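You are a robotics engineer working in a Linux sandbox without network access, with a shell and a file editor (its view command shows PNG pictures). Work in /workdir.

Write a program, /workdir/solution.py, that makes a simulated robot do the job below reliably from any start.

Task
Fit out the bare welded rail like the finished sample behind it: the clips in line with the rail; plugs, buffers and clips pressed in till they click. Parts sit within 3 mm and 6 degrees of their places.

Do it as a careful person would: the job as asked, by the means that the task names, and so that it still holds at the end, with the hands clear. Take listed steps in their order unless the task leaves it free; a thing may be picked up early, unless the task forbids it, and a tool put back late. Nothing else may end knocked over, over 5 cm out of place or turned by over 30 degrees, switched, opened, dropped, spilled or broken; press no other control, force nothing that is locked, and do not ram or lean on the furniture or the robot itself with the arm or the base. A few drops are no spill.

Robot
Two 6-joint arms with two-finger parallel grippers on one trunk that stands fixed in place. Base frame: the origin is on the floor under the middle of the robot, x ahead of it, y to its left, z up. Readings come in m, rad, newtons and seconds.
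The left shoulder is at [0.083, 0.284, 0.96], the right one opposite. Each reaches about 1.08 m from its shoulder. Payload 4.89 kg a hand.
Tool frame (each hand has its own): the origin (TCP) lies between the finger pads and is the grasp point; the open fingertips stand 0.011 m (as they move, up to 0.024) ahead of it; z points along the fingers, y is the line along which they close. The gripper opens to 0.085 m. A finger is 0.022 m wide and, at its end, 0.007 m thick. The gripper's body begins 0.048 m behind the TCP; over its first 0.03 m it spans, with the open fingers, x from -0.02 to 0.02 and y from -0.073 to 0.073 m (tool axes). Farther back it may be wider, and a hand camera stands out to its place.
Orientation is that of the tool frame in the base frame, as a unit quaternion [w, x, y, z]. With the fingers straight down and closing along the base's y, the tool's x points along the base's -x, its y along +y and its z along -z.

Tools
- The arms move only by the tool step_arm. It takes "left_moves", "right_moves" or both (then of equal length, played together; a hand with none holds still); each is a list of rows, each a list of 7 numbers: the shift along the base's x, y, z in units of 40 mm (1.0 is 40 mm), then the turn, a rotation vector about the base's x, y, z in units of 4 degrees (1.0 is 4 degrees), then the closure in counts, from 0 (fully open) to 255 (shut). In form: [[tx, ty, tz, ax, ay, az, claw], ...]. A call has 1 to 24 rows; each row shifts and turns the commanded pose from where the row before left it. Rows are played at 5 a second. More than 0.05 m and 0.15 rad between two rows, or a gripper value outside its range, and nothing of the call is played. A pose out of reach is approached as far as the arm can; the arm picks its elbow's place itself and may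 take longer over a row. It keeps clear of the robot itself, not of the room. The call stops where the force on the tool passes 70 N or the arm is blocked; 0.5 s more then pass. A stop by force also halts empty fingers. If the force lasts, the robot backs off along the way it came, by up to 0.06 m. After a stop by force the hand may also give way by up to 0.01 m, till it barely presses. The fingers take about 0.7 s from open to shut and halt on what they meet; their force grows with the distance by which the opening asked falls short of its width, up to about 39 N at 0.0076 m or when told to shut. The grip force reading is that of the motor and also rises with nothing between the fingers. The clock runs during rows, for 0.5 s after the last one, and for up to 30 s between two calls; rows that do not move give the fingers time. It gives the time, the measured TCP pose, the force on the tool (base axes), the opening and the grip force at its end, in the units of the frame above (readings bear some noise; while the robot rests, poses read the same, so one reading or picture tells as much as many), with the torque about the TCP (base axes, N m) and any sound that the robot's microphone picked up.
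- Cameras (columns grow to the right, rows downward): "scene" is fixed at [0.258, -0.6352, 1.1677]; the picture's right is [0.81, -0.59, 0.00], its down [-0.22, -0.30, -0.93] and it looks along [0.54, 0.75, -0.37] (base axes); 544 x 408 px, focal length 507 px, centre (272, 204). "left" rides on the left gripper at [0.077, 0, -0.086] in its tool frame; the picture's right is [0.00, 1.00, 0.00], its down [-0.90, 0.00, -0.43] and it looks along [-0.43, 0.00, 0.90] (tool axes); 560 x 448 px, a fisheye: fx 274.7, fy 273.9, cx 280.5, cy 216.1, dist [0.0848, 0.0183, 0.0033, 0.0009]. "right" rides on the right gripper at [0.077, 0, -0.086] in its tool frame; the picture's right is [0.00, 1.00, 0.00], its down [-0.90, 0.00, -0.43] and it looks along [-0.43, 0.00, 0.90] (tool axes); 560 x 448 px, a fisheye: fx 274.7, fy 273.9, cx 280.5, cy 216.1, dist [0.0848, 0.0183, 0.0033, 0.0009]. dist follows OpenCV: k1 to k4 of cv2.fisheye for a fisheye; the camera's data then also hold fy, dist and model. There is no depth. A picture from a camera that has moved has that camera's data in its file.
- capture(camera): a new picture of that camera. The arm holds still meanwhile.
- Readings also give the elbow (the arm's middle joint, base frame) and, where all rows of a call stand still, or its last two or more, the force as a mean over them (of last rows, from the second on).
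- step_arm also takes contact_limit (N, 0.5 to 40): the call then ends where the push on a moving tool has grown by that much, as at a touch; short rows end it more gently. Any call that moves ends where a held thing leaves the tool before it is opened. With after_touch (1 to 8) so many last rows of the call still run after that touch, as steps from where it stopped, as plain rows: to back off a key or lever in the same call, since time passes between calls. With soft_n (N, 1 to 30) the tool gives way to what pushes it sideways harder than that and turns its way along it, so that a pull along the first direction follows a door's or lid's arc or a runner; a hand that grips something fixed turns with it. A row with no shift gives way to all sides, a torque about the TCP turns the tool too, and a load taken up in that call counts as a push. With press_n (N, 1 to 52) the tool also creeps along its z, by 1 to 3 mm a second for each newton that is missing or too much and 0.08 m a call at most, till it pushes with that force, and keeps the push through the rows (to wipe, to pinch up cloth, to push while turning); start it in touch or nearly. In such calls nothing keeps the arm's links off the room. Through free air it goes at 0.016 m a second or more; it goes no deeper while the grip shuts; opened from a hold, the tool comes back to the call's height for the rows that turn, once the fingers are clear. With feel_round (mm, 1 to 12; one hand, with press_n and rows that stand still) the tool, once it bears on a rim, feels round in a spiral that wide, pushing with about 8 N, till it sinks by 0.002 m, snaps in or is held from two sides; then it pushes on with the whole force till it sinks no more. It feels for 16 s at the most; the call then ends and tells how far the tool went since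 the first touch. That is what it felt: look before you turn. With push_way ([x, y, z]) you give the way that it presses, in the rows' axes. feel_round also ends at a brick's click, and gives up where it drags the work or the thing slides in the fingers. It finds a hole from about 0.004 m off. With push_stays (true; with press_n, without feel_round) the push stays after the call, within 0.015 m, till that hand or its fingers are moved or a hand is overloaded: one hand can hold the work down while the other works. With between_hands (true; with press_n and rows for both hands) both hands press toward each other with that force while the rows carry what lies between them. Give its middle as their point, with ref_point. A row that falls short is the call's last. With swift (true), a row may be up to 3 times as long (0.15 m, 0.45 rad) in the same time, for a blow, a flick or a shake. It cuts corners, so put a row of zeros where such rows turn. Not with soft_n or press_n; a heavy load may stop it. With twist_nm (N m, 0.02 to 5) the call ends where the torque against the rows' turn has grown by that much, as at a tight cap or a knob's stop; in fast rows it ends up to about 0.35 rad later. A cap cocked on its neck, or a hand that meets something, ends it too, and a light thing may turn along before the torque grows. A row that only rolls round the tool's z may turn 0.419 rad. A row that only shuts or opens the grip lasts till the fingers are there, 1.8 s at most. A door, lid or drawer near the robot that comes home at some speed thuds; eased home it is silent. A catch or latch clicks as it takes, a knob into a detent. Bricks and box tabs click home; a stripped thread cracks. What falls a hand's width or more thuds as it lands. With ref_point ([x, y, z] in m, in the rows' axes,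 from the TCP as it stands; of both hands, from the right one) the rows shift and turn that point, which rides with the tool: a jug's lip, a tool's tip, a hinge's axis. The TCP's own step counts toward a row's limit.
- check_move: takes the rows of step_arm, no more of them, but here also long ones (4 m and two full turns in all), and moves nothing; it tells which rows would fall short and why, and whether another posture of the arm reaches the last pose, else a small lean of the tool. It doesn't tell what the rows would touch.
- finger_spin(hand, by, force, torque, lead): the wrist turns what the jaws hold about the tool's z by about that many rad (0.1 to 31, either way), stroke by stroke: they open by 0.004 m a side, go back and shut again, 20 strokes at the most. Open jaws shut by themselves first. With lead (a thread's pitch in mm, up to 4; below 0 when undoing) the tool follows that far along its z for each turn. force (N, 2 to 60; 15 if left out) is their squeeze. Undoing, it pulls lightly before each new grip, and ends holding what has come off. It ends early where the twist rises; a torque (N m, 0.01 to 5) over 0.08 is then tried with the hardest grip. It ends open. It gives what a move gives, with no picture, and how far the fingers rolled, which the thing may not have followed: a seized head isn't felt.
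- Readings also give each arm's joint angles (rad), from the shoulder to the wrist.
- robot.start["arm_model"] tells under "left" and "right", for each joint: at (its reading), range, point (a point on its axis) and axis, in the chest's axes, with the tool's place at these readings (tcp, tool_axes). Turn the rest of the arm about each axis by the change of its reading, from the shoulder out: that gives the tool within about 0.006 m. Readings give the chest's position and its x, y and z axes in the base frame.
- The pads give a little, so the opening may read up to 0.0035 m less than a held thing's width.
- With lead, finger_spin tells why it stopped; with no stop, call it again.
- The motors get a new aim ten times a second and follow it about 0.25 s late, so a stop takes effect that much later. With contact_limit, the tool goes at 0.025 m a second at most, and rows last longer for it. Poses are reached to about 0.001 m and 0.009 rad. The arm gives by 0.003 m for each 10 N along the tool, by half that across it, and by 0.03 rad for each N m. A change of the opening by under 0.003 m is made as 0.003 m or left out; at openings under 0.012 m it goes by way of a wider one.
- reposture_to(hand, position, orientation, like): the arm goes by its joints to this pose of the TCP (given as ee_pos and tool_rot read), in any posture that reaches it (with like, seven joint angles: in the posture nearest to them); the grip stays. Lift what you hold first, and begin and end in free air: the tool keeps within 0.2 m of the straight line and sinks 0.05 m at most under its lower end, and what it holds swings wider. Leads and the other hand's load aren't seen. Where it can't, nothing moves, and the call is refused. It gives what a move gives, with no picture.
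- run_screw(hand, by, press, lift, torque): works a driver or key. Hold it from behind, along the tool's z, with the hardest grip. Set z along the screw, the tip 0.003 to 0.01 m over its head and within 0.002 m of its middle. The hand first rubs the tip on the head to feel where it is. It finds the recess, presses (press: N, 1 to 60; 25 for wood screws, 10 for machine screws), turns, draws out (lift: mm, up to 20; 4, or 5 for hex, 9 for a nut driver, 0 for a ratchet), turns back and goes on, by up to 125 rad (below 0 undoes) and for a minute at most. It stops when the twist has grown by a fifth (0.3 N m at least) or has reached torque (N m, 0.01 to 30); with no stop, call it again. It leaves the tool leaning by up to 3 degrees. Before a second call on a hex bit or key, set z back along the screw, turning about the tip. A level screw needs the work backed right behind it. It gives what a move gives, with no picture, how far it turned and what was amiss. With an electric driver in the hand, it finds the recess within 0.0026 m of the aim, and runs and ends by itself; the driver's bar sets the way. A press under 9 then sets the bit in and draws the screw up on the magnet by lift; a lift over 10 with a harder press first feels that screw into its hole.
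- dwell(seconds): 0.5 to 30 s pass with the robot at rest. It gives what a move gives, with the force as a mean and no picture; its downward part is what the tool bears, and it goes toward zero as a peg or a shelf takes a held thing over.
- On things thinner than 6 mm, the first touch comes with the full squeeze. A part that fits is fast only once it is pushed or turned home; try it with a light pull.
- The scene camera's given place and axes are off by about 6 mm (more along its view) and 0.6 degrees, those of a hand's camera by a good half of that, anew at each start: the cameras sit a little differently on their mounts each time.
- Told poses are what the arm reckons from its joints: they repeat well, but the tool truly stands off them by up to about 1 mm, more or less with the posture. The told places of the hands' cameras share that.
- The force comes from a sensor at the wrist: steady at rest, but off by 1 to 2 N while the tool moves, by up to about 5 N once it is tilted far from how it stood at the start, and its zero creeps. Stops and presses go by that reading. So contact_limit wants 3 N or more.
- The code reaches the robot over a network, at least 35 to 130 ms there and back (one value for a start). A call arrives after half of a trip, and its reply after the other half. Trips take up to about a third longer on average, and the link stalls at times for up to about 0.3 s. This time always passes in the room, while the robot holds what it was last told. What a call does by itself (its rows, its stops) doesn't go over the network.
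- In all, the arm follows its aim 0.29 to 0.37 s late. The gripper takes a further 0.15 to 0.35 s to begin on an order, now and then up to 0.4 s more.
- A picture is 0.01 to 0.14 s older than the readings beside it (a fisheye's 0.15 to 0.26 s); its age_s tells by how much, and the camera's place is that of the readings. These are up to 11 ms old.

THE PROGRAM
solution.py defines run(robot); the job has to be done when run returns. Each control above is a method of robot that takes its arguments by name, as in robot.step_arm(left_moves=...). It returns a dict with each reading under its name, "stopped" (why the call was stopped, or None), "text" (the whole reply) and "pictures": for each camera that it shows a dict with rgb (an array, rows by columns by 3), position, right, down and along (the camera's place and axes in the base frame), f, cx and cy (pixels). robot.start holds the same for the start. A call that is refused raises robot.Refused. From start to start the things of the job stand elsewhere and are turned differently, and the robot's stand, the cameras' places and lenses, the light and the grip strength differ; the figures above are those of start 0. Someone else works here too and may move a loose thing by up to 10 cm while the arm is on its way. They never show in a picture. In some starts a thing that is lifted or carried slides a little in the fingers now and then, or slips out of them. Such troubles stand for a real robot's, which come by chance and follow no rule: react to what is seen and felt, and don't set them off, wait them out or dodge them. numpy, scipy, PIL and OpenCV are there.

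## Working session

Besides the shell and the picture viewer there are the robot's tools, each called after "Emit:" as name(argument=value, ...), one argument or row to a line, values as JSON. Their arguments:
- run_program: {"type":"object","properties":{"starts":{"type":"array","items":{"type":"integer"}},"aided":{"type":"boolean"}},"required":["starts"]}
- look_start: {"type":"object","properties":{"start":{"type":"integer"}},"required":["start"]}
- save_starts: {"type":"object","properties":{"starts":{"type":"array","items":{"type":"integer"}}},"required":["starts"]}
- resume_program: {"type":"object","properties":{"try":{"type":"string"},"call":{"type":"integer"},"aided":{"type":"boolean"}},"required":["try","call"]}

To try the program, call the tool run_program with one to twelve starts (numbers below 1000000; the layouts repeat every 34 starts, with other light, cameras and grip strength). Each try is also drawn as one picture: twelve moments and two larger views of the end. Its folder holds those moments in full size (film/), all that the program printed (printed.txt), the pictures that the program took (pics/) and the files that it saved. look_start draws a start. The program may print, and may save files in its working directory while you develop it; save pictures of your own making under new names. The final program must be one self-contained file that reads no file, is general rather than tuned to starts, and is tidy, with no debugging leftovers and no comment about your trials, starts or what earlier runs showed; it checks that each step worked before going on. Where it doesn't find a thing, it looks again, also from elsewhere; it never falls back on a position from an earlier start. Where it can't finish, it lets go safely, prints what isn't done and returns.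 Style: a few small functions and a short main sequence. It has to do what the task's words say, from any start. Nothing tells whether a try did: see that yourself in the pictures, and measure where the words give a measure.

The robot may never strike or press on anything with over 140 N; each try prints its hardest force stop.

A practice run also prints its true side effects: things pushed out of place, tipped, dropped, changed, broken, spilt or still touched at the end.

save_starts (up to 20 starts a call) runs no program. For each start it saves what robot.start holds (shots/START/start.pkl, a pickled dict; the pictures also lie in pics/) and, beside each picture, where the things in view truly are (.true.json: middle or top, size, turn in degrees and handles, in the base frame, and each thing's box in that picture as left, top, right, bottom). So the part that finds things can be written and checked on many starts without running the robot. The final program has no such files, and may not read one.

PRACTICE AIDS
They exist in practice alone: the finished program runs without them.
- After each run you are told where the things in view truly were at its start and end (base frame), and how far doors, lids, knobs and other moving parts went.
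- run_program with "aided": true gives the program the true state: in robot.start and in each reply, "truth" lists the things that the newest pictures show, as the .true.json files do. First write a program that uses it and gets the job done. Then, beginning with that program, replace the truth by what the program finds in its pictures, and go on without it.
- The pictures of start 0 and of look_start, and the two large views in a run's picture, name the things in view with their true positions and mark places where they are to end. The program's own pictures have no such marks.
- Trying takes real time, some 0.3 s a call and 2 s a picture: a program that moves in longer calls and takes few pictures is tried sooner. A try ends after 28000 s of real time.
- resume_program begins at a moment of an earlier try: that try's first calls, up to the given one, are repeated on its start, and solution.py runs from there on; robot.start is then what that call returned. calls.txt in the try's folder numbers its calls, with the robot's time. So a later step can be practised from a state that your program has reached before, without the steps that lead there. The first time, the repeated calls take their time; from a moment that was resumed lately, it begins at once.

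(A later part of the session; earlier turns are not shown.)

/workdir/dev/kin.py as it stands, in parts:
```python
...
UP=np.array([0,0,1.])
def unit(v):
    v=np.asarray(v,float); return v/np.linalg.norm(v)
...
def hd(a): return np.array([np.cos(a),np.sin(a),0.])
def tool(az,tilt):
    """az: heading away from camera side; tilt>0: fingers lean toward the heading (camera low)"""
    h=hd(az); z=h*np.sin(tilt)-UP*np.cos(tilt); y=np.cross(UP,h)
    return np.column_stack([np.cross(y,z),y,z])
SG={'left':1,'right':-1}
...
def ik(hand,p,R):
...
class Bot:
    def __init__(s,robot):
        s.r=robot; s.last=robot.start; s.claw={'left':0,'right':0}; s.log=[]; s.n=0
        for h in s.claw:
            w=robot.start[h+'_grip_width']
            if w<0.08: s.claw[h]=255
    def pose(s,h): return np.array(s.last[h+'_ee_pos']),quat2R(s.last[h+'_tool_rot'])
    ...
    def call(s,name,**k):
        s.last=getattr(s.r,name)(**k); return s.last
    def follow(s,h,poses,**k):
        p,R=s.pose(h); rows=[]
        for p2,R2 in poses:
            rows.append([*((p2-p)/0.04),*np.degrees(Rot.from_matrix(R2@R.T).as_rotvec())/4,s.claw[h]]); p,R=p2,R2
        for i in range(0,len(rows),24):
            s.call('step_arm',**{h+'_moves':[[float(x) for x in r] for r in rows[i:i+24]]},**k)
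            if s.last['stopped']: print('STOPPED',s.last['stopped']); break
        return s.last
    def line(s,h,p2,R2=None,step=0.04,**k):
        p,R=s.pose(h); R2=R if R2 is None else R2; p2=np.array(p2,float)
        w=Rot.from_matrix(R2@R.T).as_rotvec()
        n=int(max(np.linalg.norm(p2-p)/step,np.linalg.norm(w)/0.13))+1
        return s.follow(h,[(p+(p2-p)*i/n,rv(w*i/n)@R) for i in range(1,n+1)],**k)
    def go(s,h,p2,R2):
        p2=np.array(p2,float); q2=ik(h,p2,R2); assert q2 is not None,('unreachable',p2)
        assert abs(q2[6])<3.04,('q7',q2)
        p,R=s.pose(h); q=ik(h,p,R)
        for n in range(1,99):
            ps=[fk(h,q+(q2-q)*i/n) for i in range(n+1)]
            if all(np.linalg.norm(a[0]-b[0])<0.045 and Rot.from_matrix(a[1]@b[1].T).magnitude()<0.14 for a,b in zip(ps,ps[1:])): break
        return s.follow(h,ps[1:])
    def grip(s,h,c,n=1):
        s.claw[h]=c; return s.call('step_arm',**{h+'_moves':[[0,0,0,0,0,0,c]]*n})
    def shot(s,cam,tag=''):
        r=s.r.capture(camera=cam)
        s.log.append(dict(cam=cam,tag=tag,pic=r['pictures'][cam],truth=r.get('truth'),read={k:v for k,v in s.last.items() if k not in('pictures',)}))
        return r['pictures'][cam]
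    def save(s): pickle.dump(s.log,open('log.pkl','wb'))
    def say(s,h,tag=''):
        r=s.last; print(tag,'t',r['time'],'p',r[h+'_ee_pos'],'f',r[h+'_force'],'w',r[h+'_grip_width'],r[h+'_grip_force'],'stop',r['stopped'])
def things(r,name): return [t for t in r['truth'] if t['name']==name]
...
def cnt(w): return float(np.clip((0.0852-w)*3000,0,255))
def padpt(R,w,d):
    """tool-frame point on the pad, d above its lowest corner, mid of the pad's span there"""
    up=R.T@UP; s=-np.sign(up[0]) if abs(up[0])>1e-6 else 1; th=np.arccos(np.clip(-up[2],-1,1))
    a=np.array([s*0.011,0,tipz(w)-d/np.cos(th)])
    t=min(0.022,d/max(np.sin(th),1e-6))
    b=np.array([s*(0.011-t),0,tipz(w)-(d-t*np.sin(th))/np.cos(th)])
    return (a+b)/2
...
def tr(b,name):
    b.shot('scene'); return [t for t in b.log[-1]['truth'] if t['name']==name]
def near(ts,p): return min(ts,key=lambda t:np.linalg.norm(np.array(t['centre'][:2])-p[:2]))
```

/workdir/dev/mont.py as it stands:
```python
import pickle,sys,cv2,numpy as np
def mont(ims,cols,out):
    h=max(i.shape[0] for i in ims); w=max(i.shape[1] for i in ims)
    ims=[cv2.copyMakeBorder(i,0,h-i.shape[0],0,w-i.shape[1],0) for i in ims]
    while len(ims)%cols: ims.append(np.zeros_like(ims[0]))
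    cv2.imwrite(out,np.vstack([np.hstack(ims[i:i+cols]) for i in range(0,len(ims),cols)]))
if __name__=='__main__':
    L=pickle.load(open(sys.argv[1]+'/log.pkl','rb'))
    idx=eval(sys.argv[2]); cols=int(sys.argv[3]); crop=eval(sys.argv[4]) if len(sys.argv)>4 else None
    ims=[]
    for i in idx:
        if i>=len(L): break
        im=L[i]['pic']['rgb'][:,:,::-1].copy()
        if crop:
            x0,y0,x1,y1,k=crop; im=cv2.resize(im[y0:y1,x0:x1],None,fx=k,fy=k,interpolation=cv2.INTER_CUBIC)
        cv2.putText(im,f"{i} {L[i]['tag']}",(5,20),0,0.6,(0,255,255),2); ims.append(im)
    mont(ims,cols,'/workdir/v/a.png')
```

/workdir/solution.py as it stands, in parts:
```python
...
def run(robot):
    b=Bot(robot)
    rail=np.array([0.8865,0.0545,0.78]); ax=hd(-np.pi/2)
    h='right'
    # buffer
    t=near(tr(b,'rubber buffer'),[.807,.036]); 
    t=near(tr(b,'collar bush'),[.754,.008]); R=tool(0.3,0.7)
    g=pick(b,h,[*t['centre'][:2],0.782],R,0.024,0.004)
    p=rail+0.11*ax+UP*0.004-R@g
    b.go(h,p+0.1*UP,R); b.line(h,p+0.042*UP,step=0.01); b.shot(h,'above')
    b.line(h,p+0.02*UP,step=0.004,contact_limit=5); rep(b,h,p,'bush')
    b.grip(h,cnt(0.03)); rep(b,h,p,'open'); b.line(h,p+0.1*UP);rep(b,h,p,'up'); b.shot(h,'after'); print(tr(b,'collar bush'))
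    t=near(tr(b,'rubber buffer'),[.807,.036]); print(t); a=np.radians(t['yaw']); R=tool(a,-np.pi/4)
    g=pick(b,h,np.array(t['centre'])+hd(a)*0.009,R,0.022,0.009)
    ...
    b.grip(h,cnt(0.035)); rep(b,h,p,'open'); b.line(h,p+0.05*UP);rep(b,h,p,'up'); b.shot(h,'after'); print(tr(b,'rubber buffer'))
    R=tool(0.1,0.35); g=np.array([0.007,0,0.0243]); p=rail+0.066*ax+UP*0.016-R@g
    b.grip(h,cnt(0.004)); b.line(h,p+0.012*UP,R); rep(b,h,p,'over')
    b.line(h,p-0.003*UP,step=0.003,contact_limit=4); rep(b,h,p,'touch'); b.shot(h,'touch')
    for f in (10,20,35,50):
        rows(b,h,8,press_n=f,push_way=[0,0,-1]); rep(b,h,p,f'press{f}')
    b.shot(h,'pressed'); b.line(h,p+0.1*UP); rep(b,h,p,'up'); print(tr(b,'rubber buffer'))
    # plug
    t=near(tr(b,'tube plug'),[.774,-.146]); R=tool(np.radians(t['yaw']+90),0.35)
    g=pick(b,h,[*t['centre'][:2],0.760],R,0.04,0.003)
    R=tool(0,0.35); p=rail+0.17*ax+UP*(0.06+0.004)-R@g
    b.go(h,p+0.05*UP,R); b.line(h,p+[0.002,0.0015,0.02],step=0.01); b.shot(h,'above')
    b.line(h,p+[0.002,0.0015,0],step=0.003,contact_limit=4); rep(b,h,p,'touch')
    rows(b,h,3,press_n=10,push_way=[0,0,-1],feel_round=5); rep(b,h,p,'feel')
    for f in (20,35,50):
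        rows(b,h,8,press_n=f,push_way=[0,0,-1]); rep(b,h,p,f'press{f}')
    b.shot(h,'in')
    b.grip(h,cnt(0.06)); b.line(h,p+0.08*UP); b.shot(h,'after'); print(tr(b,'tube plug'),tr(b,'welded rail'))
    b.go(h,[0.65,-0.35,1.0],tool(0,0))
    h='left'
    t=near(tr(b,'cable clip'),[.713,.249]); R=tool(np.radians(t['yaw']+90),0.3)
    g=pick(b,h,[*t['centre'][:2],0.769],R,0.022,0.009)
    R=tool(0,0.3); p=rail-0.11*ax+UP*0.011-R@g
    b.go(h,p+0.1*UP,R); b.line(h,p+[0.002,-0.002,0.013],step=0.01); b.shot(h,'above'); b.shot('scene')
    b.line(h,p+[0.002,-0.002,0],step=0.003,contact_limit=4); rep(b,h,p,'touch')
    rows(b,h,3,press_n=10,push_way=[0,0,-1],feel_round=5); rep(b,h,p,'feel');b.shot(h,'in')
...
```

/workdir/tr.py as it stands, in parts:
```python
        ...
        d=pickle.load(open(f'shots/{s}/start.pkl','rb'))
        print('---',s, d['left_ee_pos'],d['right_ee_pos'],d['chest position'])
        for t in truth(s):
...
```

```bash
cd /workdir; ls -l --time-style=full-iso runs/00[5-7]*/ | grep -v total; ls -l --time-style=full-iso runs/007*/pics/*.png | awk '{print $7,$9}' ; head -30 runs/007*/calls.txt | cut -c1-150; stat -c '%y %n' dev/e*.py
```

```text
runs/005_start5/:
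-rw-r--r-- 1 agent agent     1247 1970-01-01 00:00:00.000000000 +0000 calls.txt
drwxr-xr-x 2 agent agent     4096 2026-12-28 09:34:37.920752616 +0000 film
-rw-r--r-- 1 agent agent  1360484 1970-01-01 00:00:00.000000000 +0000 film.png
-rw-r--r-- 1 agent agent 20277294 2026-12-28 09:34:28.292752284 +0000 log.pkl
drwxr-xr-x 2 agent agent     4096 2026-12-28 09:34:28.233179033 +0000 pics
-rw-r--r-- 1 agent agent      850 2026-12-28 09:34:24.604752157 +0000 printed.txt
-rw-r--r-- 1 agent agent     5707 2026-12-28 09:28:34.535462459 +0000 solution.py

runs/006_start5/:
-rw-r--r-- 1 agent agent     2915 1970-01-01 00:00:00.000000000 +0000 calls.txt
drwxr-xr-x 2 agent agent     4096 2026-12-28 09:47:31.996779294 +0000 film
-rw-r--r-- 1 agent agent  1386700 1970-01-01 00:00:00.000000000 +0000 film.png
-rw-r--r-- 1 agent agent 25861075 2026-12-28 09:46:58.464778138 +0000 log.pkl
drwxr-xr-x 2 agent agent     4096 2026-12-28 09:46:58.391676529 +0000 pics
-rw-r--r-- 1 agent agent     7687 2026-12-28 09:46:58.412778136 +0000 printed.txt
-rw-r--r-- 1 agent agent     7576 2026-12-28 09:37:09.487817605 +0000 solution.py

runs/007_start5/:
-rw-r--r-- 1 agent agent     2153 1970-01-01 00:00:00.000000000 +0000 calls.txt
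drwxr-xr-x 2 agent agent     4096 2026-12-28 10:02:21.932809965 +0000 film
-rw-r--r-- 1 agent agent  1390209 1970-01-01 00:00:00.000000000 +0000 film.png
-rw-r--r-- 1 agent agent 23101957 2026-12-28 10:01:50.092808868 +0000 log.pkl
drwxr-xr-x 2 agent agent     4096 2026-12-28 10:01:50.032068154 +0000 pics
-rw-r--r-- 1 agent agent     6749 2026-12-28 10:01:50.048808866 +0000 printed.txt
-rw-r--r-- 1 agent agent     8736 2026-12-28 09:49:46.558007041 +0000 solution.py
00:00:00.000000000 runs/007_start5/pics/000_left.png
00:00:00.000000000 runs/007_start5/pics/000_right.png
00:00:00.000000000 runs/007_start5/pics/000_scene.png
00:00:00.000000000 runs/007_start5/pics/001_scene.png
00:00:00.000000000 runs/007_start5/pics/002_scene.png
00:00:00.000000000 runs/007_start5/pics/011_right.png
00:00:00.000000000 runs/007_start5/pics/014_right.png
00:00:00.000000000 runs/007_start5/pics/019_right.png
00:00:00.000000000 runs/007_start5/pics/020_scene.png
00:00:00.000000000 runs/007_start5/pics/021_scene.png
00:00:00.000000000 runs/007_start5/pics/030_right.png
00:00:00.000000000 runs/007_start5/pics/034_right.png
00:00:00.000000000 runs/007_start5/pics/057_right.png
00:00:00.000000000 runs/007_start5/pics/058_scene.png
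00:00:00.000000000 runs/007_start5/pics/063_right.png
00:00:00.000000000 runs/007_start5/pics/066_right.png
00:00:00.000000000 runs/007_start5/pics/067_scene.png
00:00:00.000000000 runs/007_start5/pics/071_right.png
00:00:00.000000000 runs/007_start5/pics/078_right.png
00:00:00.000000000 runs/007_start5/pics/080_scene.png
00:00:00.000000000 runs/007_start5/pics/081_scene.png
00:00:00.000000000 runs/007_start5/pics/089_right.png
00:00:00.000000000 runs/007_start5/pics/093_right.png
00:00:00.000000000 runs/007_start5/pics/101_right.png
00:00:00.000000000 runs/007_start5/pics/104_right.png
00:00:00.000000000 runs/007_start5/pics/105_scene.png
00:00:00.000000000 runs/007_start5/pics/106_scene.png
00:00:00.000000000 runs/007_start5/pics/108_scene.png
00:00:00.000000000 runs/007_start5/pics/116_left.png
00:00:00.000000000 runs/007_start5/pics/119_left.png
00:00:00.000000000 runs/007_start5/pics/120_scene.png
00:00:00.000000000 runs/007_start5/pics/124_left.png
00:00:00.000000000 runs/007_start5/pics/128_left.png
00:00:00.000000000 runs/007_start5/pics/132_left.png
00:00:00.000000000 runs/007_start5/pics/133_scene.png
1 0.1 s capture
2 0.3 s capture
3 2.9 s step_arm
4 4.2 s step_arm
5 5.8 s step_arm
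6 7.9 s step_arm
7 9.5 s step_arm
8 10.8 s step_arm
9 10.9 s capture
10 12.5 s step_arm
11 14.4 s step_arm
12 14.5 s capture
13 16.6 s step_arm
14 17.9 s step_arm
15 19.1 s step_arm
16 19.2 s capture
17 19.3 s capture
18 19.5 s capture
19 24.3 s step_arm
20 25.6 s step_arm
21 27.4 s step_arm
22 29.1 s step_arm
23 30.4 s step_arm
24 31.8 s step_arm
25 31.9 s capture
26 36.5 s step_arm
27 39.1 s step_arm
28 39.2 s capture
29 40.6 s step_arm
30 42.0 s step_arm
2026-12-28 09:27:51.186947023 +0000 dev/e1.py
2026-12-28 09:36:49.048757135 +0000 dev/e2.py
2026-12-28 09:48:43.876781771 +0000 dev/e3.py
```

```bash
cd /workdir/dev; python3 - <<'E'
import pickle,cv2,numpy as np
from mont import mont
L=pickle.load(open('../runs/007_start5/log.pkl','rb'))
print([(i,l['cam'],l['tag']) for i,l in enumerate(L)])
ims=[]
for i,l in enumerate(L):
    if l['cam']!='scene' and l['tag'] in('held','above','in') and (i>14 or i<4):
        im=l['pic']['rgb'][150:310,200:360,::-1]; im=(255*(im/255.)**0.6).astype(np.uint8)
        im=cv2.resize(im,None,fx=3,fy=3,interpolation=cv2.INTER_CUBIC); cv2.putText(im,f"{i} {l['tag']}",(5,20),0,0.6,(0,255,255),2); ims.append(im)
mont(ims,3,'../v/a.png')
E
```

```text
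[(0, 'scene', ''), (1, 'scene', ''), (2, 'right', 'held'), (3, 'right', 'above'), (4, 'right', 'after'), (5, 'scene', ''), (6, 'scene', ''), (7, 'right', 'held'), (8, 'right', 'above'), (9, 'right', 'in'), (10, 'scene', ''), (11, 'right', 'in'), (12, 'right', 'after'), (13, 'scene', ''), (14, 'right', 'touch'), (15, 'right', 'pressed'), (16, 'scene', ''), (17, 'scene', ''), (18, 'right', 'held'), (19, 'right', 'above'), (20, 'right', 'in'), (21, 'right', 'after'), (22, 'scene', ''), (23, 'scene', ''), (24, 'scene', ''), (25, 'left', 'held'), (26, 'left', 'above'), (27, 'scene', ''), (28, 'left', 'in'), (29, 'left', 'in'), (30, 'left', 'after'), (31, 'scene', '')]
```

View /workdir/v/a.png

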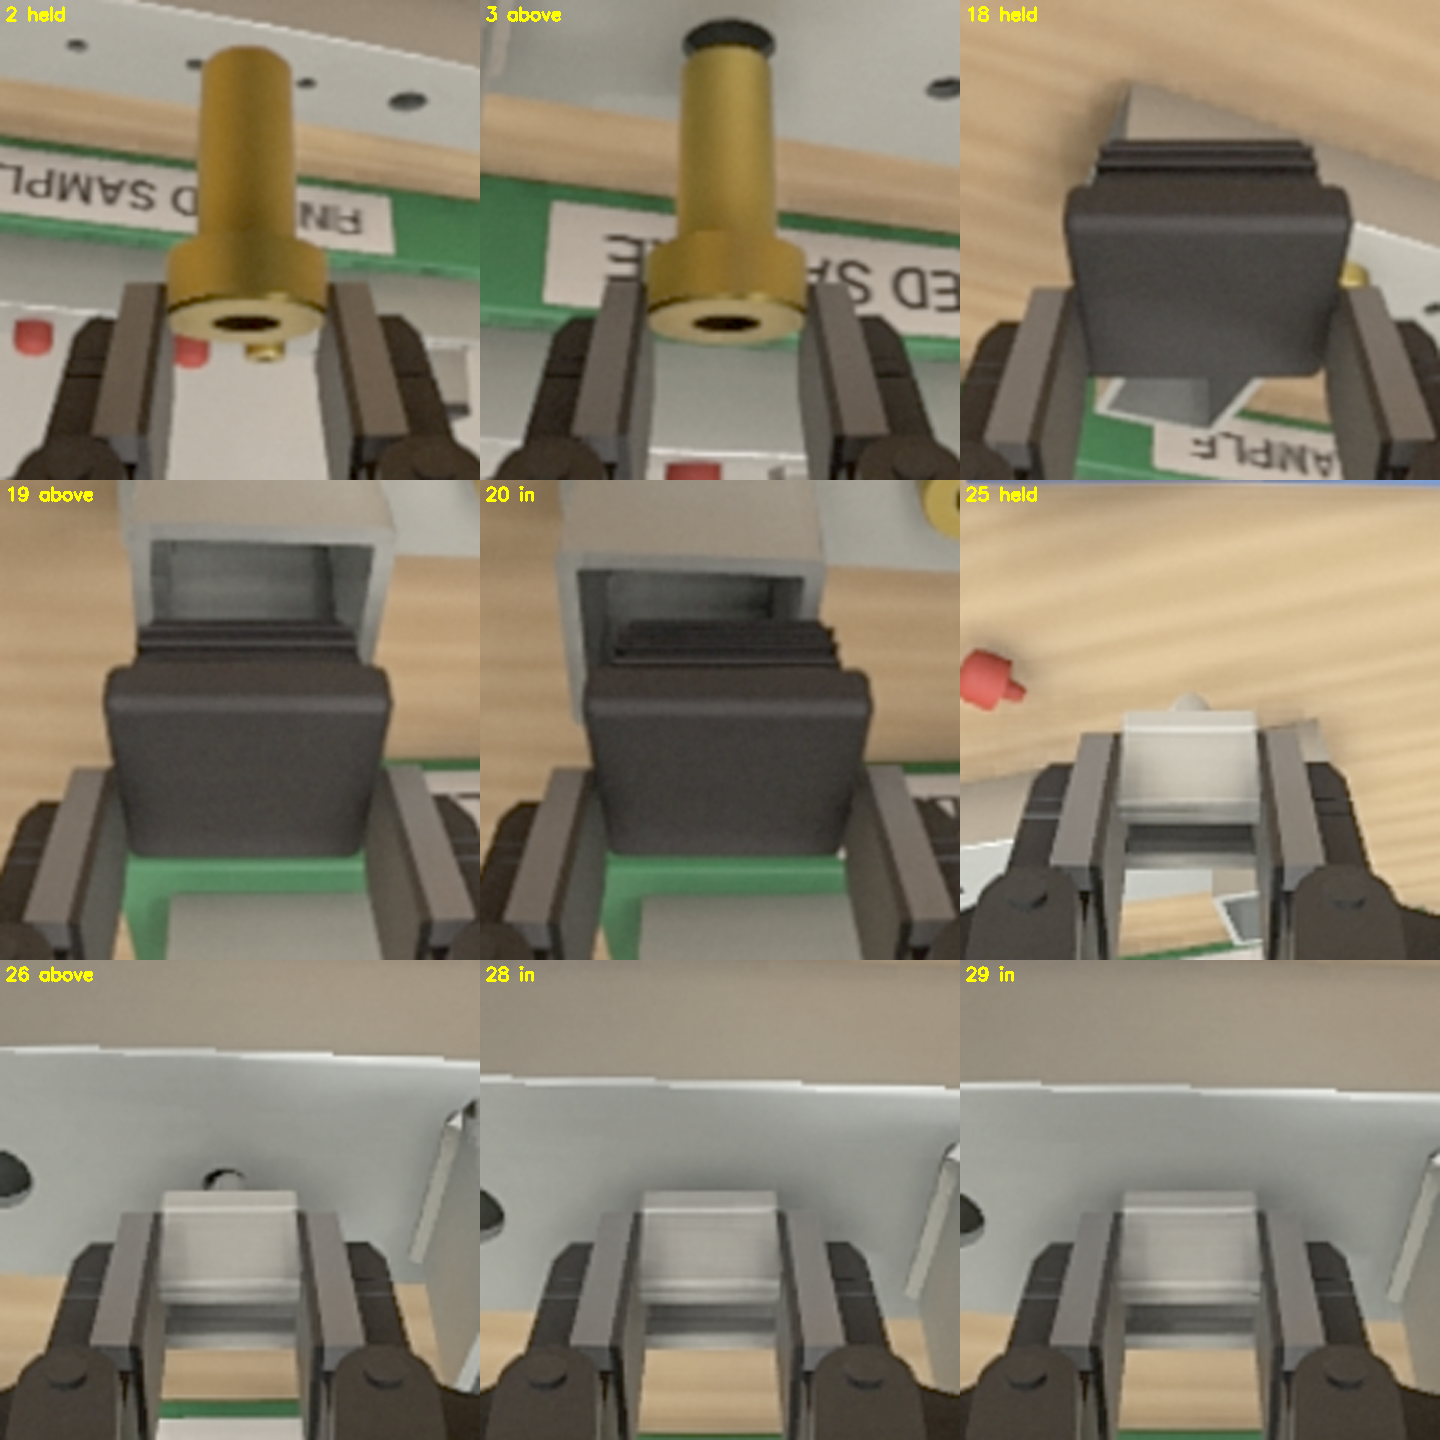

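```bash
cd /workdir; python3 - <<'E'
s=open('dev/kin.py').read()
s=s.replace("        return s.follow(h,ps[1:])\n","        return s.follow(h,ps[1:]+[ps[-1]]*rest)\n").replace("def go(s,h,p2,R2):","def go(s,h,p2,R2,rest=0):")
open('dev/kin.py','w').write(s)
E
cat > dev/e4.py <<'E'
def pick(b,h,P,R,w,d,name):
    g=padpt(R,w,d); b.claw[h]=cnt(w+0.02)
    p=np.array(P)-R@g
    b.go(h,p+0.06*UP,R,1); b.shot(h,'pre')
    t=near([t for t in b.log[-1]['truth'] if t['name']==name],P)
    if np.linalg.norm(np.array(t['centre'][:2])-P[:2])>0.015: b.line(h,p+0.12*UP); return None
    b.line(h,p,step=0.015); b.say(h,'down')
    b.grip(h,255); b.say(h,'grip'); b.shot(h,'grip')
    b.line(h,p+0.12*UP); b.shot(h,'held'); return g
def rep(b,h,p,tag):
    r=b.last; print('  ',tag,r['time'],((np.array(r[h+'_ee_pos'])-p)*1000).round(1),r[h+'_force'],r[h+'_grip_width'],r['stopped'] and 'stop',r.get('heard'))
def rows(b,h,n,d=(0,0,0),**k): return b.call('step_arm',**{h+'_moves':[[*[float(x)/0.04 for x in d],0,0,0,b.claw[h]]]*n},**k)
def railnow(b): return [(t['centre'],t['yaw']) for t in b.last['truth'] if t['name']=='welded rail']
def tol(b):
    rail=np.array([0.8868,0.0548,0.78]); ax=hd(-np.pi/2); h='right'; g=None
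    b.claw[h]=cnt(.06); b.go(h,[.77,-.146,.9],tool(0,0))
    t0=[.774,-.146]
    while g is None:
        t=near(tr(b,'tube plug'),t0); t0=t['centre']; R=tool(np.radians((t['yaw']+45)%90-45),0.5)
        g=pick(b,h,np.array([*t['centre'][:2],0.760]),R,0.04,0.003,'tube plug')
    R=tool(0,0.5); p=rail+0.17*ax+UP*(0.06+0.004)-R@g
    b.go(h,p+0.05*UP,R)
    for o in [(2,0),(-2,0),(0,2),(0,-2),(1.3,0),(-1.3,0),(0,1.3),(0,-1.3),(.7,0),(-.7,0),(0,.7),(0,-.7)]:
        o=np.array([*o,0])/1000
        b.line(h,p+o+0.019*UP,step=0.01); b.line(h,p+o+0.019*UP); rep(b,h,p,f'at {o}')
        if abs(o).max()>.0015: b.shot(h,'above')
        b.line(h,p+o+0.007*UP,step=0.003,contact_limit=7); rep(b,h,p,'   touch')
        rows(b,h,1,(0,0,max(0,p[2]+0.019-b.pose(h)[0][2])))
    b.line(h,p+0.019*UP); b.shot(h,'above'); print(railnow(b))
    b.line(h,p,step=0.003,contact_limit=7); rep(b,h,p,'in')
    for i in range(6):
        rows(b,h,2,(0,0,-0.003)); rep(b,h,p,'push')
        if b.last.get('heard'): break
    rows(b,h,1,(0,0,0.006*(i+1)-0.002)); rep(b,h,p,'ease')
    b.grip(h,cnt(0.06)); b.line(h,p+0.08*UP); b.shot(h,'after'); print(tr(b,'tube plug'),railnow(b))
def tol2(b):
    t=near(things(b.last,'welded rail'),[0,0]); rail=np.array([*t['centre'][:2],0.78]); ax=hd(np.radians(t['yaw'])); h='left'; g=None
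    t0=[.775,.221]
    while g is None:
        t=near(tr(b,'rubber buffer'),t0); t0=t['centre']; a=np.radians(t['yaw']); R=tool(a,0)
        g=pick(b,h,np.array(t['centre'])+hd(a)*0.004,R,0.022,0.009,'rubber buffer')
    R=tool(a+np.radians(150),0); P=np.array([.78,.3,.7515]); b.go(h,P-R@g+0.05*UP,R); b.line(h,P-R@g,step=0.012); b.grip(h,cnt(.035)); b.line(h,P-R@g+0.1*UP); b.shot(h,'put')
    g=None; t0=P
    while g is None:
        t=near(tr(b,'rubber buffer'),t0); print(t); t0=t['centre']; a=np.radians(t['yaw']); R=tool(a,-np.pi/4)
        g=pick(b,h,np.array(t['centre'])+hd(a)*0.009,R,0.022,0.009,'rubber buffer')
    R=tool(0,np.pi/4); p=rail-0.022*ax+UP*0.0115-R@g
    b.go(h,p+0.1*UP,R)
    for o in [(3,0),(-3,0),(0,2.5),(0,-2.5),(2,0),(-2,0),(0,1.5),(0,-1.5),(1,0),(-1,0)]:
        o=np.array([*o,0])/1000
        b.line(h,p+o+0.014*UP,step=0.02); b.line(h,p+o+0.014*UP); rep(b,h,p,f'at {o}')
        if abs(o).max()>.0022: b.shot(h,'above')
        b.line(h,p+o+0.005*UP,step=0.003,contact_limit=7); rep(b,h,p,'   touch')
        rows(b,h,1,(0,0,max(0,p[2]+0.014-b.pose(h)[0][2])))
    b.line(h,p+0.014*UP); b.shot(h,'above'); print(railnow(b))
    b.line(h,p,step=0.003,contact_limit=7); rep(b,h,p,'in'); b.shot(h,'in')
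    b.grip(h,cnt(0.03)); rep(b,h,p,'open'); b.shot(h,'open'); print(tr(b,'rubber buffer'))
    b.line(h,p+0.003*UP+0.0085*UP+hd(0)*-0.006); b.grip(h,255); rep(b,h,p,'regrip'); b.shot(h,'regrip')
    for i in range(6):
        rows(b,h,2,(0,0,-0.003)); rep(b,h,p,'push')
        if b.last.get('heard'): break
    rows(b,h,1,(0,0,0.006*(i+1)-0.002)); rep(b,h,p,'ease')
    b.grip(h,cnt(0.035)); b.line(h,p+0.08*UP); b.shot(h,'after'); print(tr(b,'rubber buffer'),railnow(b))
def collect(b):
    T=b.last['truth']; t=things(b.last,'welded rail')[0]; rail=np.array([*t['centre'][:2],0.78])
    for h in SG:
        s=SG[h]
        b.go(h,[0.68,0.22*s,1.03],tool(0,0.35),1); b.shot(h,'survey')
    for h in SG:
        s=SG[h]; o='left' if s<0 else 'right'
        b.go(o,[0.55,-0.45*s,1.08],tool(0,0))
        for d,tl,az in [(0.22,0.3,0),(0.14,0.7,0),(0.18,0.5,-0.6*s)]:
            R=tool(az,tl); look=R@np.array([-0.58,0,0.81])
            for extra_ in np.arange(0,.2,.02):
                p=rail+[0,0.04*s,0]-(d+extra_)*unit(R@np.array([-0.36,0,0.93]))-R@np.array([0.077,0,-0.086])
                p[2]=max(p[2],0.88)
                if ik(h,p,R) is not None and ik(h,p,R)[3]>0.35: b.go(h,p,R,1); b.shot(h,'rail'); break
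        for t in T:
            if t['name'] in('welded rail','clip block','bush block') or t['centre'][1]*s<0: continue
            P=np.array(t['centre']); az=np.arctan2(P[1]-.42*s,P[0])+np.random.uniform(-.5,.5)
            for tl in (np.random.uniform(0,.4),.5,.7):
                R=tool(az,tl); p=P-0.17*unit(R@np.array([-0.36,0,0.93]))-R@np.array([0.077,0,-0.086]); p[2]=max(p[2],0.88)
                if ik(h,p,R) is not None and ik(h,p,R)[3]>0.35: b.go(h,p,R,1); b.shot(h,t['name']); break
def run(robot):
    b=Bot(robot); x=robot.start['left_ee_pos']
    try:
        if abs(x[0]-0.5171)<.002 and abs(x[1]-0.2946)<.002: tol(b)
        elif abs(x[0]-0.6106)<.002 and abs(x[1]-0.2566)<.002: tol2(b)
        else:
            collect(b)
            if abs(x[0]-0.6818)<.002:
                h='right'; t=things(b.last,'welded rail')[0]; a=np.radians(t['yaw']); P=np.array([*t['centre'][:2],0.825])+0.17*hd(a)
                R=tool(a+np.pi,0.6); p=P-R@np.array([0,0,0.012]); b.claw[h]=cnt(0.07)
                if ik(h,p,R) is None: R=tool(a+np.pi/2,0.75); p=P-R@np.array([0,0,0.012])
                b.go(h,p+0.07*UP,R); b.line(h,p,step=0.02); b.grip(h,255); b.say(h,'grip')
                for i in range(4): rows(b,h,3,(-0.004,-0.008,0)); b.say(h,'drag'); print(b.last['right_ft_torque'])
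                b.grip(h,cnt(0.07)); rows(b,h,2,(0,0,0.04)); b.shot(h,'dragged'); print(railnow(b))
    finally: b.save()
E
cat dev/kin.py dev/e4.py > solution.py
```

```text
(no output)
```

Emit:
run_program(
  starts=[5,11,17,31,14,29,30,8],
  aided=true,
)

```text
start 5: the program ran to its end; ended at 80 s after 74 calls; force stops 0; side effects: none; picture: runs/008_start5/film.png
truly, at the start (base frame, m): welded rail middle [0.887, 0.055, 0.79], turned -90.0 degrees; collar bush middle [0.657, 0.079, 0.763], turned 123.0 degrees; collar bush middle [0.754, 0.008, 0.763], turned -89.0 degrees; tube plug middle [0.639, -0.242, 0.751], turned 14.0 degrees; rubber buffer middle [0.807, 0.036, 0.751], turned -128.0 degrees; cable clip middle [0.713, 0.249, 0.763], turned -108.0 degrees; tube plug middle [0.774, -0.146, 0.751], turned -69.0 degrees; rubber buffer middle [0.625, -0.079, 0.751], turned 46.0 degrees; cable clip middle [0.722, 0.126, 0.749], turned -59.0 degrees; clip block middle [0.72, 0.273, 0.749], turned -108.0 degrees; bush block middle [0.7, -0.05, 0.761], turned -90.0 degrees
truly, at the end (base frame, m): welded rail middle [0.887, 0.055, 0.79], turned -90.0 degrees; collar bush middle [0.657, 0.079, 0.763], turned 123.0 degrees; collar bush middle [0.754, 0.008, 0.763], turned -89.0 degrees; tube plug middle [0.639, -0.242, 0.751], turned 14.0 degrees; rubber buffer middle [0.807, 0.036, 0.751], turned -128.0 degrees; cable clip middle [0.713, 0.249, 0.763], turned -108.0 degrees; tube plug middle [0.887, -0.115, 0.838], turned -90.0 degrees; rubber buffer middle [0.625, -0.079, 0.751], turned 46.0 degrees; cable clip middle [0.722, 0.126, 0.749], turned -59.0 degrees; bush block middle [0.7, -0.05, 0.761], turned -90.0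 degrees; clip block middle [0.72, 0.273, 0.749], turned -108.0 degrees
0.3, 1.6] 0.04 None None
STOPPED stopped in row 5 (right hand): the force on the tool changed by as much as was asked; the commanded pose now lies on the row's line, as far along as the tool got
      touch 32.1 [-0.  -1.7 15.7] [1.6, -0.1, 1.9] 0.04 stop None
   at [0.0013 0.     0.    ] 34.9 [ 1.4  0.2 19.4] [0.7, -0.1, 0.9] 0.04 None None
STOPPED stopped in row 5 (right hand): the force on the tool changed by as much as was asked; the commanded pose now lies on the row's line, as far along as the tool got
      touch 36.5 [ 1.7  0.1 15.4] [1.4, 0.2, 2.0] 0.04 stop None
   at [-0.0013  0.      0.    ] 39.3 [-1.5 -0.5 18.4] [0.4, 0.0, 1.1] 0.04 None None
      touch 40.8 [-1.6 -0.3  7.1] [1.0, -0.3, 1.9] 0.04 None None
   at [0.     0.0013 0.    ] 43.6 [-0.2  1.6 18.9] [0.9, 0.4, 0.7] 0.04 None None
STOPPED stopped in row 4 (right hand): the force on the tool changed by as much as was asked; the commanded pose now lies on the row's line, as far along as the tool got
      touch 45.1 [ 0.2  1.4 15.3] [1.5, -0.3, 2.0] 0.04 stop None
   at [ 0.     -0.0013  0.    ] 47.9 [ 0.1 -2.1 19.4] [0.6, 0.2, 0.7] 0.04 None None
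      touch 49.7 [ 0.1 -1.1  6.7] [0.4, 0.7, 1.3] 0.04 None None
   at [0.0007 0.     0.    ] 52.5 [ 0.9 -0.7 19.5] [0.7, -0.3, 0.4] 0.04 None None
      touch 54.2 [1.2 0.  6.9] [0.6, -0.7, 0.8] 0.04 None None
   at [-0.0007  0.      0.    ] 57.0 [-1.2  0.1 18.9] [0.8, 0.1, 1.3] 0.04 None None
      touch 58.6 [ 0.1 -0.4  6.3] [0.7, 0.2, 1.2] 0.04 None None
   at [0.     0.0007 0.    ] 61.4 [ 0.6  0.9 18.3] [0.7, 0.1, 0.9] 0.04 None None
      touch 62.9 [0.2 0.9 7.8] [1.7, -1.9, 1.6] 0.04 None None
   at [ 0.     -0.0007  0.    ] 65.7 [-0.2 -0.5 18.7] [1.2, 0.5, 1.1] 0.04 None None
      touch 67.3 [ 0.6 -1.1  7.2] [0.7, 1.4, 1.5] 0.04 None None
[([0.887, 0.054, 0.79], -90.0)]
   in 71.5 [0.1 0.  2.9] [1.3, 0.3, 5.1] 0.04 None None
   push 72.6 [0.2 0.  2.8] [0.0, -1.0, 14.6] 0.04 None None
   push 73.7 [0.2 0.  2.7] [-1.4, -1.4, 24.3] 0.04 None None
   push 74.8 [-0.   0.   2.6] [-2.8, -2.0, 33.9] 0.04 None None
   push 76.0 [-0.2 -0.2  1.4] [-5.1, -3.4, 41.9] 0.04 None snap
   ease 76.9 [ 0.1 -0.2  1.5] [1.0, 0.0, 6.5] 0.04 None None
[{'name': 'tube plug', 'centre': [0.639, -0.242, 0.751], 'size': [0.04, 0.04, 0.023], 'yaw': 14.0, 'tilt': 0, 'foot_top_z': [0.74, 0.763]}, {'name': 'tube plug', 'centre': [0.887, -0.115, 0.838], 'size': [0.04, 0.04, 0.023], 'yaw': -90.0, 'tilt': 0, 'foot_top_z': [0.826, 0.849]}] [([0.887, 0.055, 0.79], -90.0)]

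start 11: the program ran to its end; ended at 102 s after 88 calls; force stops 0; side effects: none; picture: runs/008_start11/film.png
truly, at the start (base frame, m): welded rail middle [0.852, 0.011, 0.79], turned -91.0 degrees; collar bush middle [0.938, 0.108, 0.763], turned 27.0 degrees; collar bush middle [0.769, -0.13, 0.763], turned -132.0 degrees; tube plug middle [0.766, -0.228, 0.751], turned 73.0 degrees; rubber buffer middle [0.775, 0.221, 0.751], turned -5.0 degrees; cable clip middle [0.678, 0.159, 0.763], turned -86.0 degrees; tube plug middle [0.747, -0.413, 0.751], turned 90.0 degrees; rubber buffer middle [0.783, -0.026, 0.751], turned 159.0 degrees; cable clip middle [0.759, 0.164, 0.749], turned 109.0 degrees; bush block middle [0.7, -0.1, 0.761], turned -90.0 degrees; clip block middle [0.676, 0.184, 0.749], turned -86.0 degrees
truly, at the end (base frame, m): welded rail middle [0.853, 0.012, 0.79], turned -91.0 degrees; collar bush middle [0.938, 0.108, 0.763], turned 27.0 degrees; collar bush middle [0.769, -0.13, 0.763], turned -132.0 degrees; tube plug middle [0.766, -0.228, 0.751], turned 73.0 degrees; rubber buffer middle [0.87, 0.043, 0.791], turned 35.0 degrees; cable clip middle [0.678, 0.159, 0.763], turned -86.0 degrees; tube plug middle [0.747, -0.413, 0.751], turned 90.0 degrees; rubber buffer middle [0.783, -0.026, 0.751], turned 159.0 degrees; cable clip middle [0.759, 0.164, 0.749], turned 109.0 degrees; bush block middle [0.7, -0.1, 0.761], turned -90.0 degrees; clip block middle [0.676, 0.184, 0.749], turned -86.0 degrees
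, as far along as the tool got
      touch 69.3 [0.2 1.4 9.4] [-0.2, 1.3, 1.2] 0.0266 stop None
   at [ 0.     -0.0015  0.    ] 72.2 [-0.3 -1.2 14. ] [-0.4, 1.2, 0.5] 0.0266 None None
STOPPED stopped in row 4 (left hand): the force on the tool changed by as much as was asked; the commanded pose now lies on the row's line, as far along as the tool got
      touch 74.0 [ 0.1 -2.2  9.5] [-0.4, 1.0, 1.8] 0.0266 stop None
   at [0.001 0.    0.   ] 76.9 [ 1.5 -0.6 13.7] [-0.6, 1.0, 0.8] 0.0266 None None
STOPPED stopped in row 3 (left hand): the force on the tool changed by as much as was asked; the commanded pose now lies on the row's line, as far along as the tool got
      touch 78.5 [1.1 0.4 9.5] [-0.1, 1.3, 2.1] 0.0266 stop None
   at [-0.001  0.     0.   ] 81.4 [-0.7 -0.4 13.7] [-0.6, 1.0, 0.3] 0.0266 None None
STOPPED stopped in row 3 (left hand): the force on the tool changed by as much as was asked; the commanded pose now lies on the row's line, as far along as the tool got
      touch 83.2 [-1.2  0.5  9.4] [0.0, 1.3, 1.7] 0.0266 stop None
[([0.853, 0.011, 0.79], -91.0)]
STOPPED stopped in row 5 (left hand): the force on the tool changed by as much as was asked; the commanded pose now lies on the row's line, as far along as the tool got
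   in 86.9 [-0.2 -0.2  9.4] [-0.3, 1.2, 1.3] 0.0266 stop None
   open 88.3 [-0.1 -0.2  9.5] [-0.9, 0.9, 0.4] 0.0296 None None
[{'name': 'rubber buffer', 'centre': [0.851, 0.034, 0.791], 'size': [0.022, 0.022, 0.027], 'yaw': 180.0, 'tilt': 89, 'foot_top_z': [0.775, 0.806]}, {'name': 'rubber buffer', 'centre': [0.783, -0.026, 0.751], 'size': [0.022, 0.022, 0.027], 'yaw': 159.0, 'tilt': 90, 'foot_top_z': [0.74, 0.762]}]
   regrip 91.0 [-5.7 -0.3 11.3] [-0.3, 1.0, 0.6] 0.0 None None
   push 92.4 [-6.  -0.3  5.6] [-1.3, 1.1, 0.5] 0.0 None None
   push 93.5 [-6.2 -0.4  4.4] [-2.8, 2.3, 8.5] 0.0 None None
   push 94.7 [-6.5 -0.4  4.3] [-3.9, 3.4, 18.8] 0.0 None None
   push 95.9 [-6.7 -0.4  4.1] [-5.6, 4.5, 28.6] 0.0 None None
   push 97.1 [-6.8 -0.2  3.7] [-6.6, 5.5, 39.1] 0.0 None None
   push 98.2 [-7.  -0.2  3.5] [-10.6, 6.2, 48.9] 0.0 None None
   ease 99.3 [-6.4 -0.3  8.6] [-0.7, 1.4, 0.7] 0.0 None None
[{'name': 'rubber buffer', 'centre': [0.87, 0.043, 0.791], 'size': [0.022, 0.022, 0.027], 'yaw': 35.0, 'tilt': 90, 'foot_top_z': [0.776, 0.807]}, {'name': 'rubber buffer', 'centre': [0.783, -0.026, 0.751], 'size': [0.022, 0.022, 0.027], 'yaw': 159.0, 'tilt': 90, 'foot_top_z': [0.74, 0.762]}] [([0.853, 0.012, 0.79], -91.0)]

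start 17: the program ran to its end; ended at 54 s after 42 calls; force stops 0; side effects: none; picture: runs/008_start17/film.png
truly, at the start (base frame, m): welded rail middle [1.051, 0.066, 0.79], turned -113.0 degrees; collar bush middle [0.807, 0.126, 0.763], turned 162.0 degrees; collar bush middle [0.878, -0.314, 0.763], turned -173.0 degrees; tube plug middle [0.851, -0.017, 0.751], turned -161.0 degrees; rubber buffer middle [0.788, 0.242, 0.751], turned 114.0 degrees; cable clip middle [0.889, 0.172, 0.763], turned -79.0 degrees; tube plug middle [0.908, -0.235, 0.751], turned 91.0 degrees; rubber buffer middle [0.889, 0.049, 0.751], turned -76.0 degrees; cable clip middle [0.899, 0.123, 0.763], turned -79.0 degrees; bush block middle [0.85, -0.15, 0.761], turned -90.0 degrees; clip block middle [0.884, 0.196, 0.749], turned -79.0 degrees
truly, at the end (base frame, m): welded rail middle [1.003, -0.029, 0.79], turned -113.0 degrees; collar bush middle [0.807, 0.126, 0.763], turned 162.0 degrees; collar bush middle [0.878, -0.314, 0.763], turned -173.0 degrees; tube plug middle [0.851, -0.017, 0.751], turned -161.0 degrees; rubber buffer middle [0.788, 0.242, 0.751], turned 114.0 degrees; cable clip middle [0.889, 0.172, 0.763], turned -79.0 degrees; tube plug middle [0.908, -0.235, 0.751], turned 91.0 degrees; rubber buffer middle [0.889, 0.049, 0.751], turned -76.0 degrees; cable clip middle [0.899, 0.123, 0.763], turned -79.0 degrees; bush block middle [0.85, -0.15, 0.761], turned -90.0 degrees; clip block middle [0.884, 0.196, 0.749], turned -79.0 degrees
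grip t 45.2 p [0.9821, -0.0969, 0.8345] f [0.7, 1.4, 1.5] w 0.04 53.2 stop None
drag t 47.3 p [0.9696, -0.1207, 0.8345] f [0.7, 0.6, 0.1] w 0.04 52.7 stop None
[-0.25, 0.14, 0.05]
drag t 48.6 p [0.9575, -0.1449, 0.8346] f [1.0, 1.4, -0.8] w 0.04 53.3 stop None
[-0.53, 0.21, -0.01]
drag t 49.9 p [0.9465, -0.1687, 0.8348] f [0.9, 1.3, -1.1] w 0.04 52.7 stop None
[-0.45, 0.23, 0.08]
drag t 51.1 p [0.9341, -0.1923, 0.8347] f [1.1, 1.5, -0.9] w 0.04 52.8 stop None
[-0.58, 0.38, -0.02]
[([1.003, -0.029, 0.79], -113.0)]

start 31: the program ran to its end; ended at 40 s after 34 calls; force stops 0; side effects: none; picture: runs/008_start31/film.png
truly, at the start (base frame, m): welded rail middle [0.824, 0.006, 0.79], turned 177.0 degrees; collar bush middle [0.658, -0.212, 0.763], turned 143.0 degrees; collar bush middle [0.881, -0.175, 0.763], turned 138.0 degrees; tube plug middle [0.865, -0.088, 0.751], turned -171.0 degrees; rubber buffer middle [0.607, 0.257, 0.751], turned -50.0 degrees; cable clip middle [0.827, 0.168, 0.749], turned -21.0 degrees; tube plug middle [0.693, -0.311, 0.751], turned -5.0 degrees; rubber buffer middle [0.901, 0.139, 0.751], turned 21.0 degrees; cable clip middle [0.811, 0.102, 0.749], turned 115.0 degrees; clip block middle [0.7, 0.2, 0.749], turned -90.0 degrees; bush block middle [0.7, -0.1, 0.761], turned -90.0 degrees
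truly, at the end (base frame, m): welded rail middle [0.824, 0.006, 0.79], turned 177.0 degrees; collar bush middle [0.658, -0.212, 0.763], turned 143.0 degrees; collar bush middle [0.881, -0.175, 0.763], turned 138.0 degrees; tube plug middle [0.865, -0.088, 0.751], turned -171.0 degrees; rubber buffer middle [0.607, 0.257, 0.751], turned -50.0 degrees; cable clip middle [0.827, 0.168, 0.749], turned -21.0 degrees; tube plug middle [0.693, -0.311, 0.751], turned -5.0 degrees; rubber buffer middle [0.901, 0.139, 0.751], turned 21.0 degrees; cable clip middle [0.811, 0.102, 0.749], turned 115.0 degrees; bush block middle [0.7, -0.1, 0.761], turned -90.0 degrees; clip block middle [0.7, 0.2, 0.749], turned -90.0 degrees

start 14: the program ran to its end; ended at 43 s after 34 calls; force stops 0; side effects: none; picture: runs/008_start14/film.png
truly, at the start (base frame, m): welded rail middle [0.939, -0.022, 0.79], turned -95.0 degrees; collar bush middle [0.857, -0.008, 0.763], turned 129.0 degrees; collar bush middle [0.824, -0.293, 0.763], turned -135.0 degrees; tube plug middle [0.839, -0.182, 0.751], turned -134.0 degrees; rubber buffer middle [0.786, 0.283, 0.751], turned 11.0 degrees; cable clip middle [0.755, 0.1, 0.763], turned -91.0 degrees; tube plug middle [0.77, -0.416, 0.751], turned 65.0 degrees; rubber buffer middle [0.788, 0.032, 0.754], turned 18.0 degrees; cable clip middle [0.858, -0.112, 0.749], turned 59.0 degrees; clip block middle [0.755, 0.125, 0.749], turned -91.0 degrees; bush block middle [0.75, -0.15, 0.761], turned -90.0 degrees
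truly, at the end (base frame, m): welded rail middle [0.939, -0.022, 0.79], turned -95.0 degrees; collar bush middle [0.857, -0.008, 0.763], turned 129.0 degrees; collar bush middle [0.824, -0.293, 0.763], turned -135.0 degrees; tube plug middle [0.839, -0.182, 0.751], turned -134.0 degrees; rubber buffer middle [0.786, 0.283, 0.751], turned 11.0 degrees; cable clip middle [0.755, 0.1, 0.763], turned -91.0 degrees; tube plug middle [0.77, -0.416, 0.751], turned 65.0 degrees; rubber buffer middle [0.788, 0.032, 0.754], turned 18.0 degrees; cable clip middle [0.858, -0.112, 0.749], turned 59.0 degrees; bush block middle [0.75, -0.15, 0.761], turned -90.0 degrees; clip block middle [0.755, 0.125, 0.749], turned -91.0 degrees

start 29: the program ran to its end; ended at 43 s after 34 calls; force stops 0; side effects: none; picture: runs/008_start29/film.png
truly, at the start (base frame, m): welded rail middle [0.882, -0.109, 0.79], turned -103.0 degrees; collar bush middle [0.643, -0.347, 0.763], turned 157.0 degrees; collar bush middle [0.774, -0.104, 0.763], turned 15.0 degrees; tube plug middle [0.661, -0.032, 0.751], turned 165.0 degrees; rubber buffer middle [0.761, -0.009, 0.751], turned -150.0 degrees; cable clip middle [0.777, 0.192, 0.763], turned -88.0 degrees; tube plug middle [0.826, -0.363, 0.751], turned -77.0 degrees; rubber buffer middle [0.622, 0.188, 0.751], turned -178.0 degrees; cable clip middle [0.705, 0.052, 0.749], turned 87.0 degrees; bush block middle [0.7, -0.15, 0.761], turned -90.0 degrees; clip block middle [0.776, 0.217, 0.749], turned -88.0 degrees
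truly, at the end (base frame, m): welded rail middle [0.882, -0.109, 0.79], turned -103.0 degrees; collar bush middle [0.643, -0.347, 0.763], turned 157.0 degrees; collar bush middle [0.774, -0.104, 0.763], turned 15.0 degrees; tube plug middle [0.661, -0.032, 0.751], turned 165.0 degrees; rubber buffer middle [0.761, -0.009, 0.751], turned -150.0 degrees; cable clip middle [0.777, 0.192, 0.763], turned -88.0 degrees; tube plug middle [0.826, -0.363, 0.751], turned -77.0 degrees; rubber buffer middle [0.622, 0.188, 0.751], turned -178.0 degrees; cable clip middle [0.705, 0.052, 0.749], turned 87.0 degrees; bush block middle [0.7, -0.15, 0.761], turned -90.0 degrees

start 30: the program ran to its end; ended at 43 s after 34 calls; force stops 0; side effects: none; picture: runs/008_start30/film.png
truly, at the start (base frame, m): welded rail middle [0.94, 0.131, 0.79], turned -98.0 degrees; collar bush middle [0.797, 0.277, 0.763], turned -105.0 degrees; collar bush middle [0.821, 0.015, 0.763], turned 73.0 degrees; tube plug middle [0.664, -0.193, 0.751], turned -67.0 degrees; rubber buffer middle [0.716, 0.08, 0.751], turned 8.0 degrees; cable clip middle [0.715, 0.285, 0.763], turned -74.0 degrees; tube plug middle [0.832, 0.069, 0.751], turned -81.0 degrees; rubber buffer middle [0.825, 0.132, 0.751], turned -38.0 degrees; cable clip middle [0.827, 0.183, 0.749], turned 31.0 degrees; clip block middle [0.708, 0.309, 0.749], turned -74.0 degrees; bush block middle [0.75, 0.0, 0.761], turned -90.0 degrees
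truly, at the end (base frame, m): welded rail middle [0.94, 0.131, 0.79], turned -98.0 degrees; collar bush middle [0.797, 0.277, 0.763], turned -105.0 degrees; collar bush middle [0.821, 0.015, 0.763], turned 73.0 degrees; tube plug middle [0.664, -0.193, 0.751], turned -67.0 degrees; rubber buffer middle [0.716, 0.08, 0.751], turned 8.0 degrees; cable clip middle [0.715, 0.285, 0.763], turned -74.0 degrees; tube plug middle [0.832, 0.069, 0.751], turned -81.0 degrees; rubber buffer middle [0.825, 0.132, 0.751], turned -38.0 degrees; cable clip middle [0.827, 0.183, 0.749], turned 31.0 degrees; bush block middle [0.75, 0.0, 0.761], turned -90.0 degrees; clip block middle [0.708, 0.309, 0.749], turned -74.0 degrees

start 8: the program ran to its end; ended at 40 s after 34 calls; force stops 0; side effects: none; picture: runs/008_start8/film.png
truly, at the start (base frame, m): welded rail middle [0.89, 0.087, 0.79], turned -86.0 degrees; collar bush middle [0.626, 0.01, 0.763], turned -151.0 degrees; collar bush middle [0.74, -0.177, 0.763], turned 133.0 degrees; tube plug middle [0.785, 0.122, 0.751], turned 1.0 degrees; rubber buffer middle [0.784, 0.393, 0.751], turned -42.0 degrees; cable clip middle [0.691, 0.275, 0.763], turned -106.0 degrees; tube plug middle [0.879, -0.213, 0.751], turned -118.0 degrees; rubber buffer middle [0.61, 0.304, 0.751], turned -36.0 degrees; cable clip middle [0.79, 0.07, 0.749], turned -70.0 degrees; clip block middle [0.698, 0.299, 0.749], turned -106.0 degrees; bush block middle [0.7, 0.0, 0.761], turned -90.0 degrees
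truly, at the end (base frame, m): welded rail middle [0.89, 0.087, 0.79], turned -86.0 degrees; collar bush middle [0.626, 0.01, 0.763], turned -151.0 degrees; collar bush middle [0.74, -0.177, 0.763], turned 133.0 degrees; tube plug middle [0.785, 0.122, 0.751], turned 1.0 degrees; rubber buffer middle [0.784, 0.393, 0.751], turned -42.0 degrees; cable clip middle [0.691, 0.275, 0.763], turned -106.0 degrees; tube plug middle [0.879, -0.213, 0.751], turned -118.0 degrees; rubber buffer middle [0.61, 0.304, 0.751], turned -36.0 degrees; cable clip middle [0.79, 0.07, 0.749], turned -70.0 degrees; bush block middle [0.7, 0.0, 0.761], turned -90.0 degrees; clip block middle [0.698, 0.299, 0.749], turned -106.0 degrees
```

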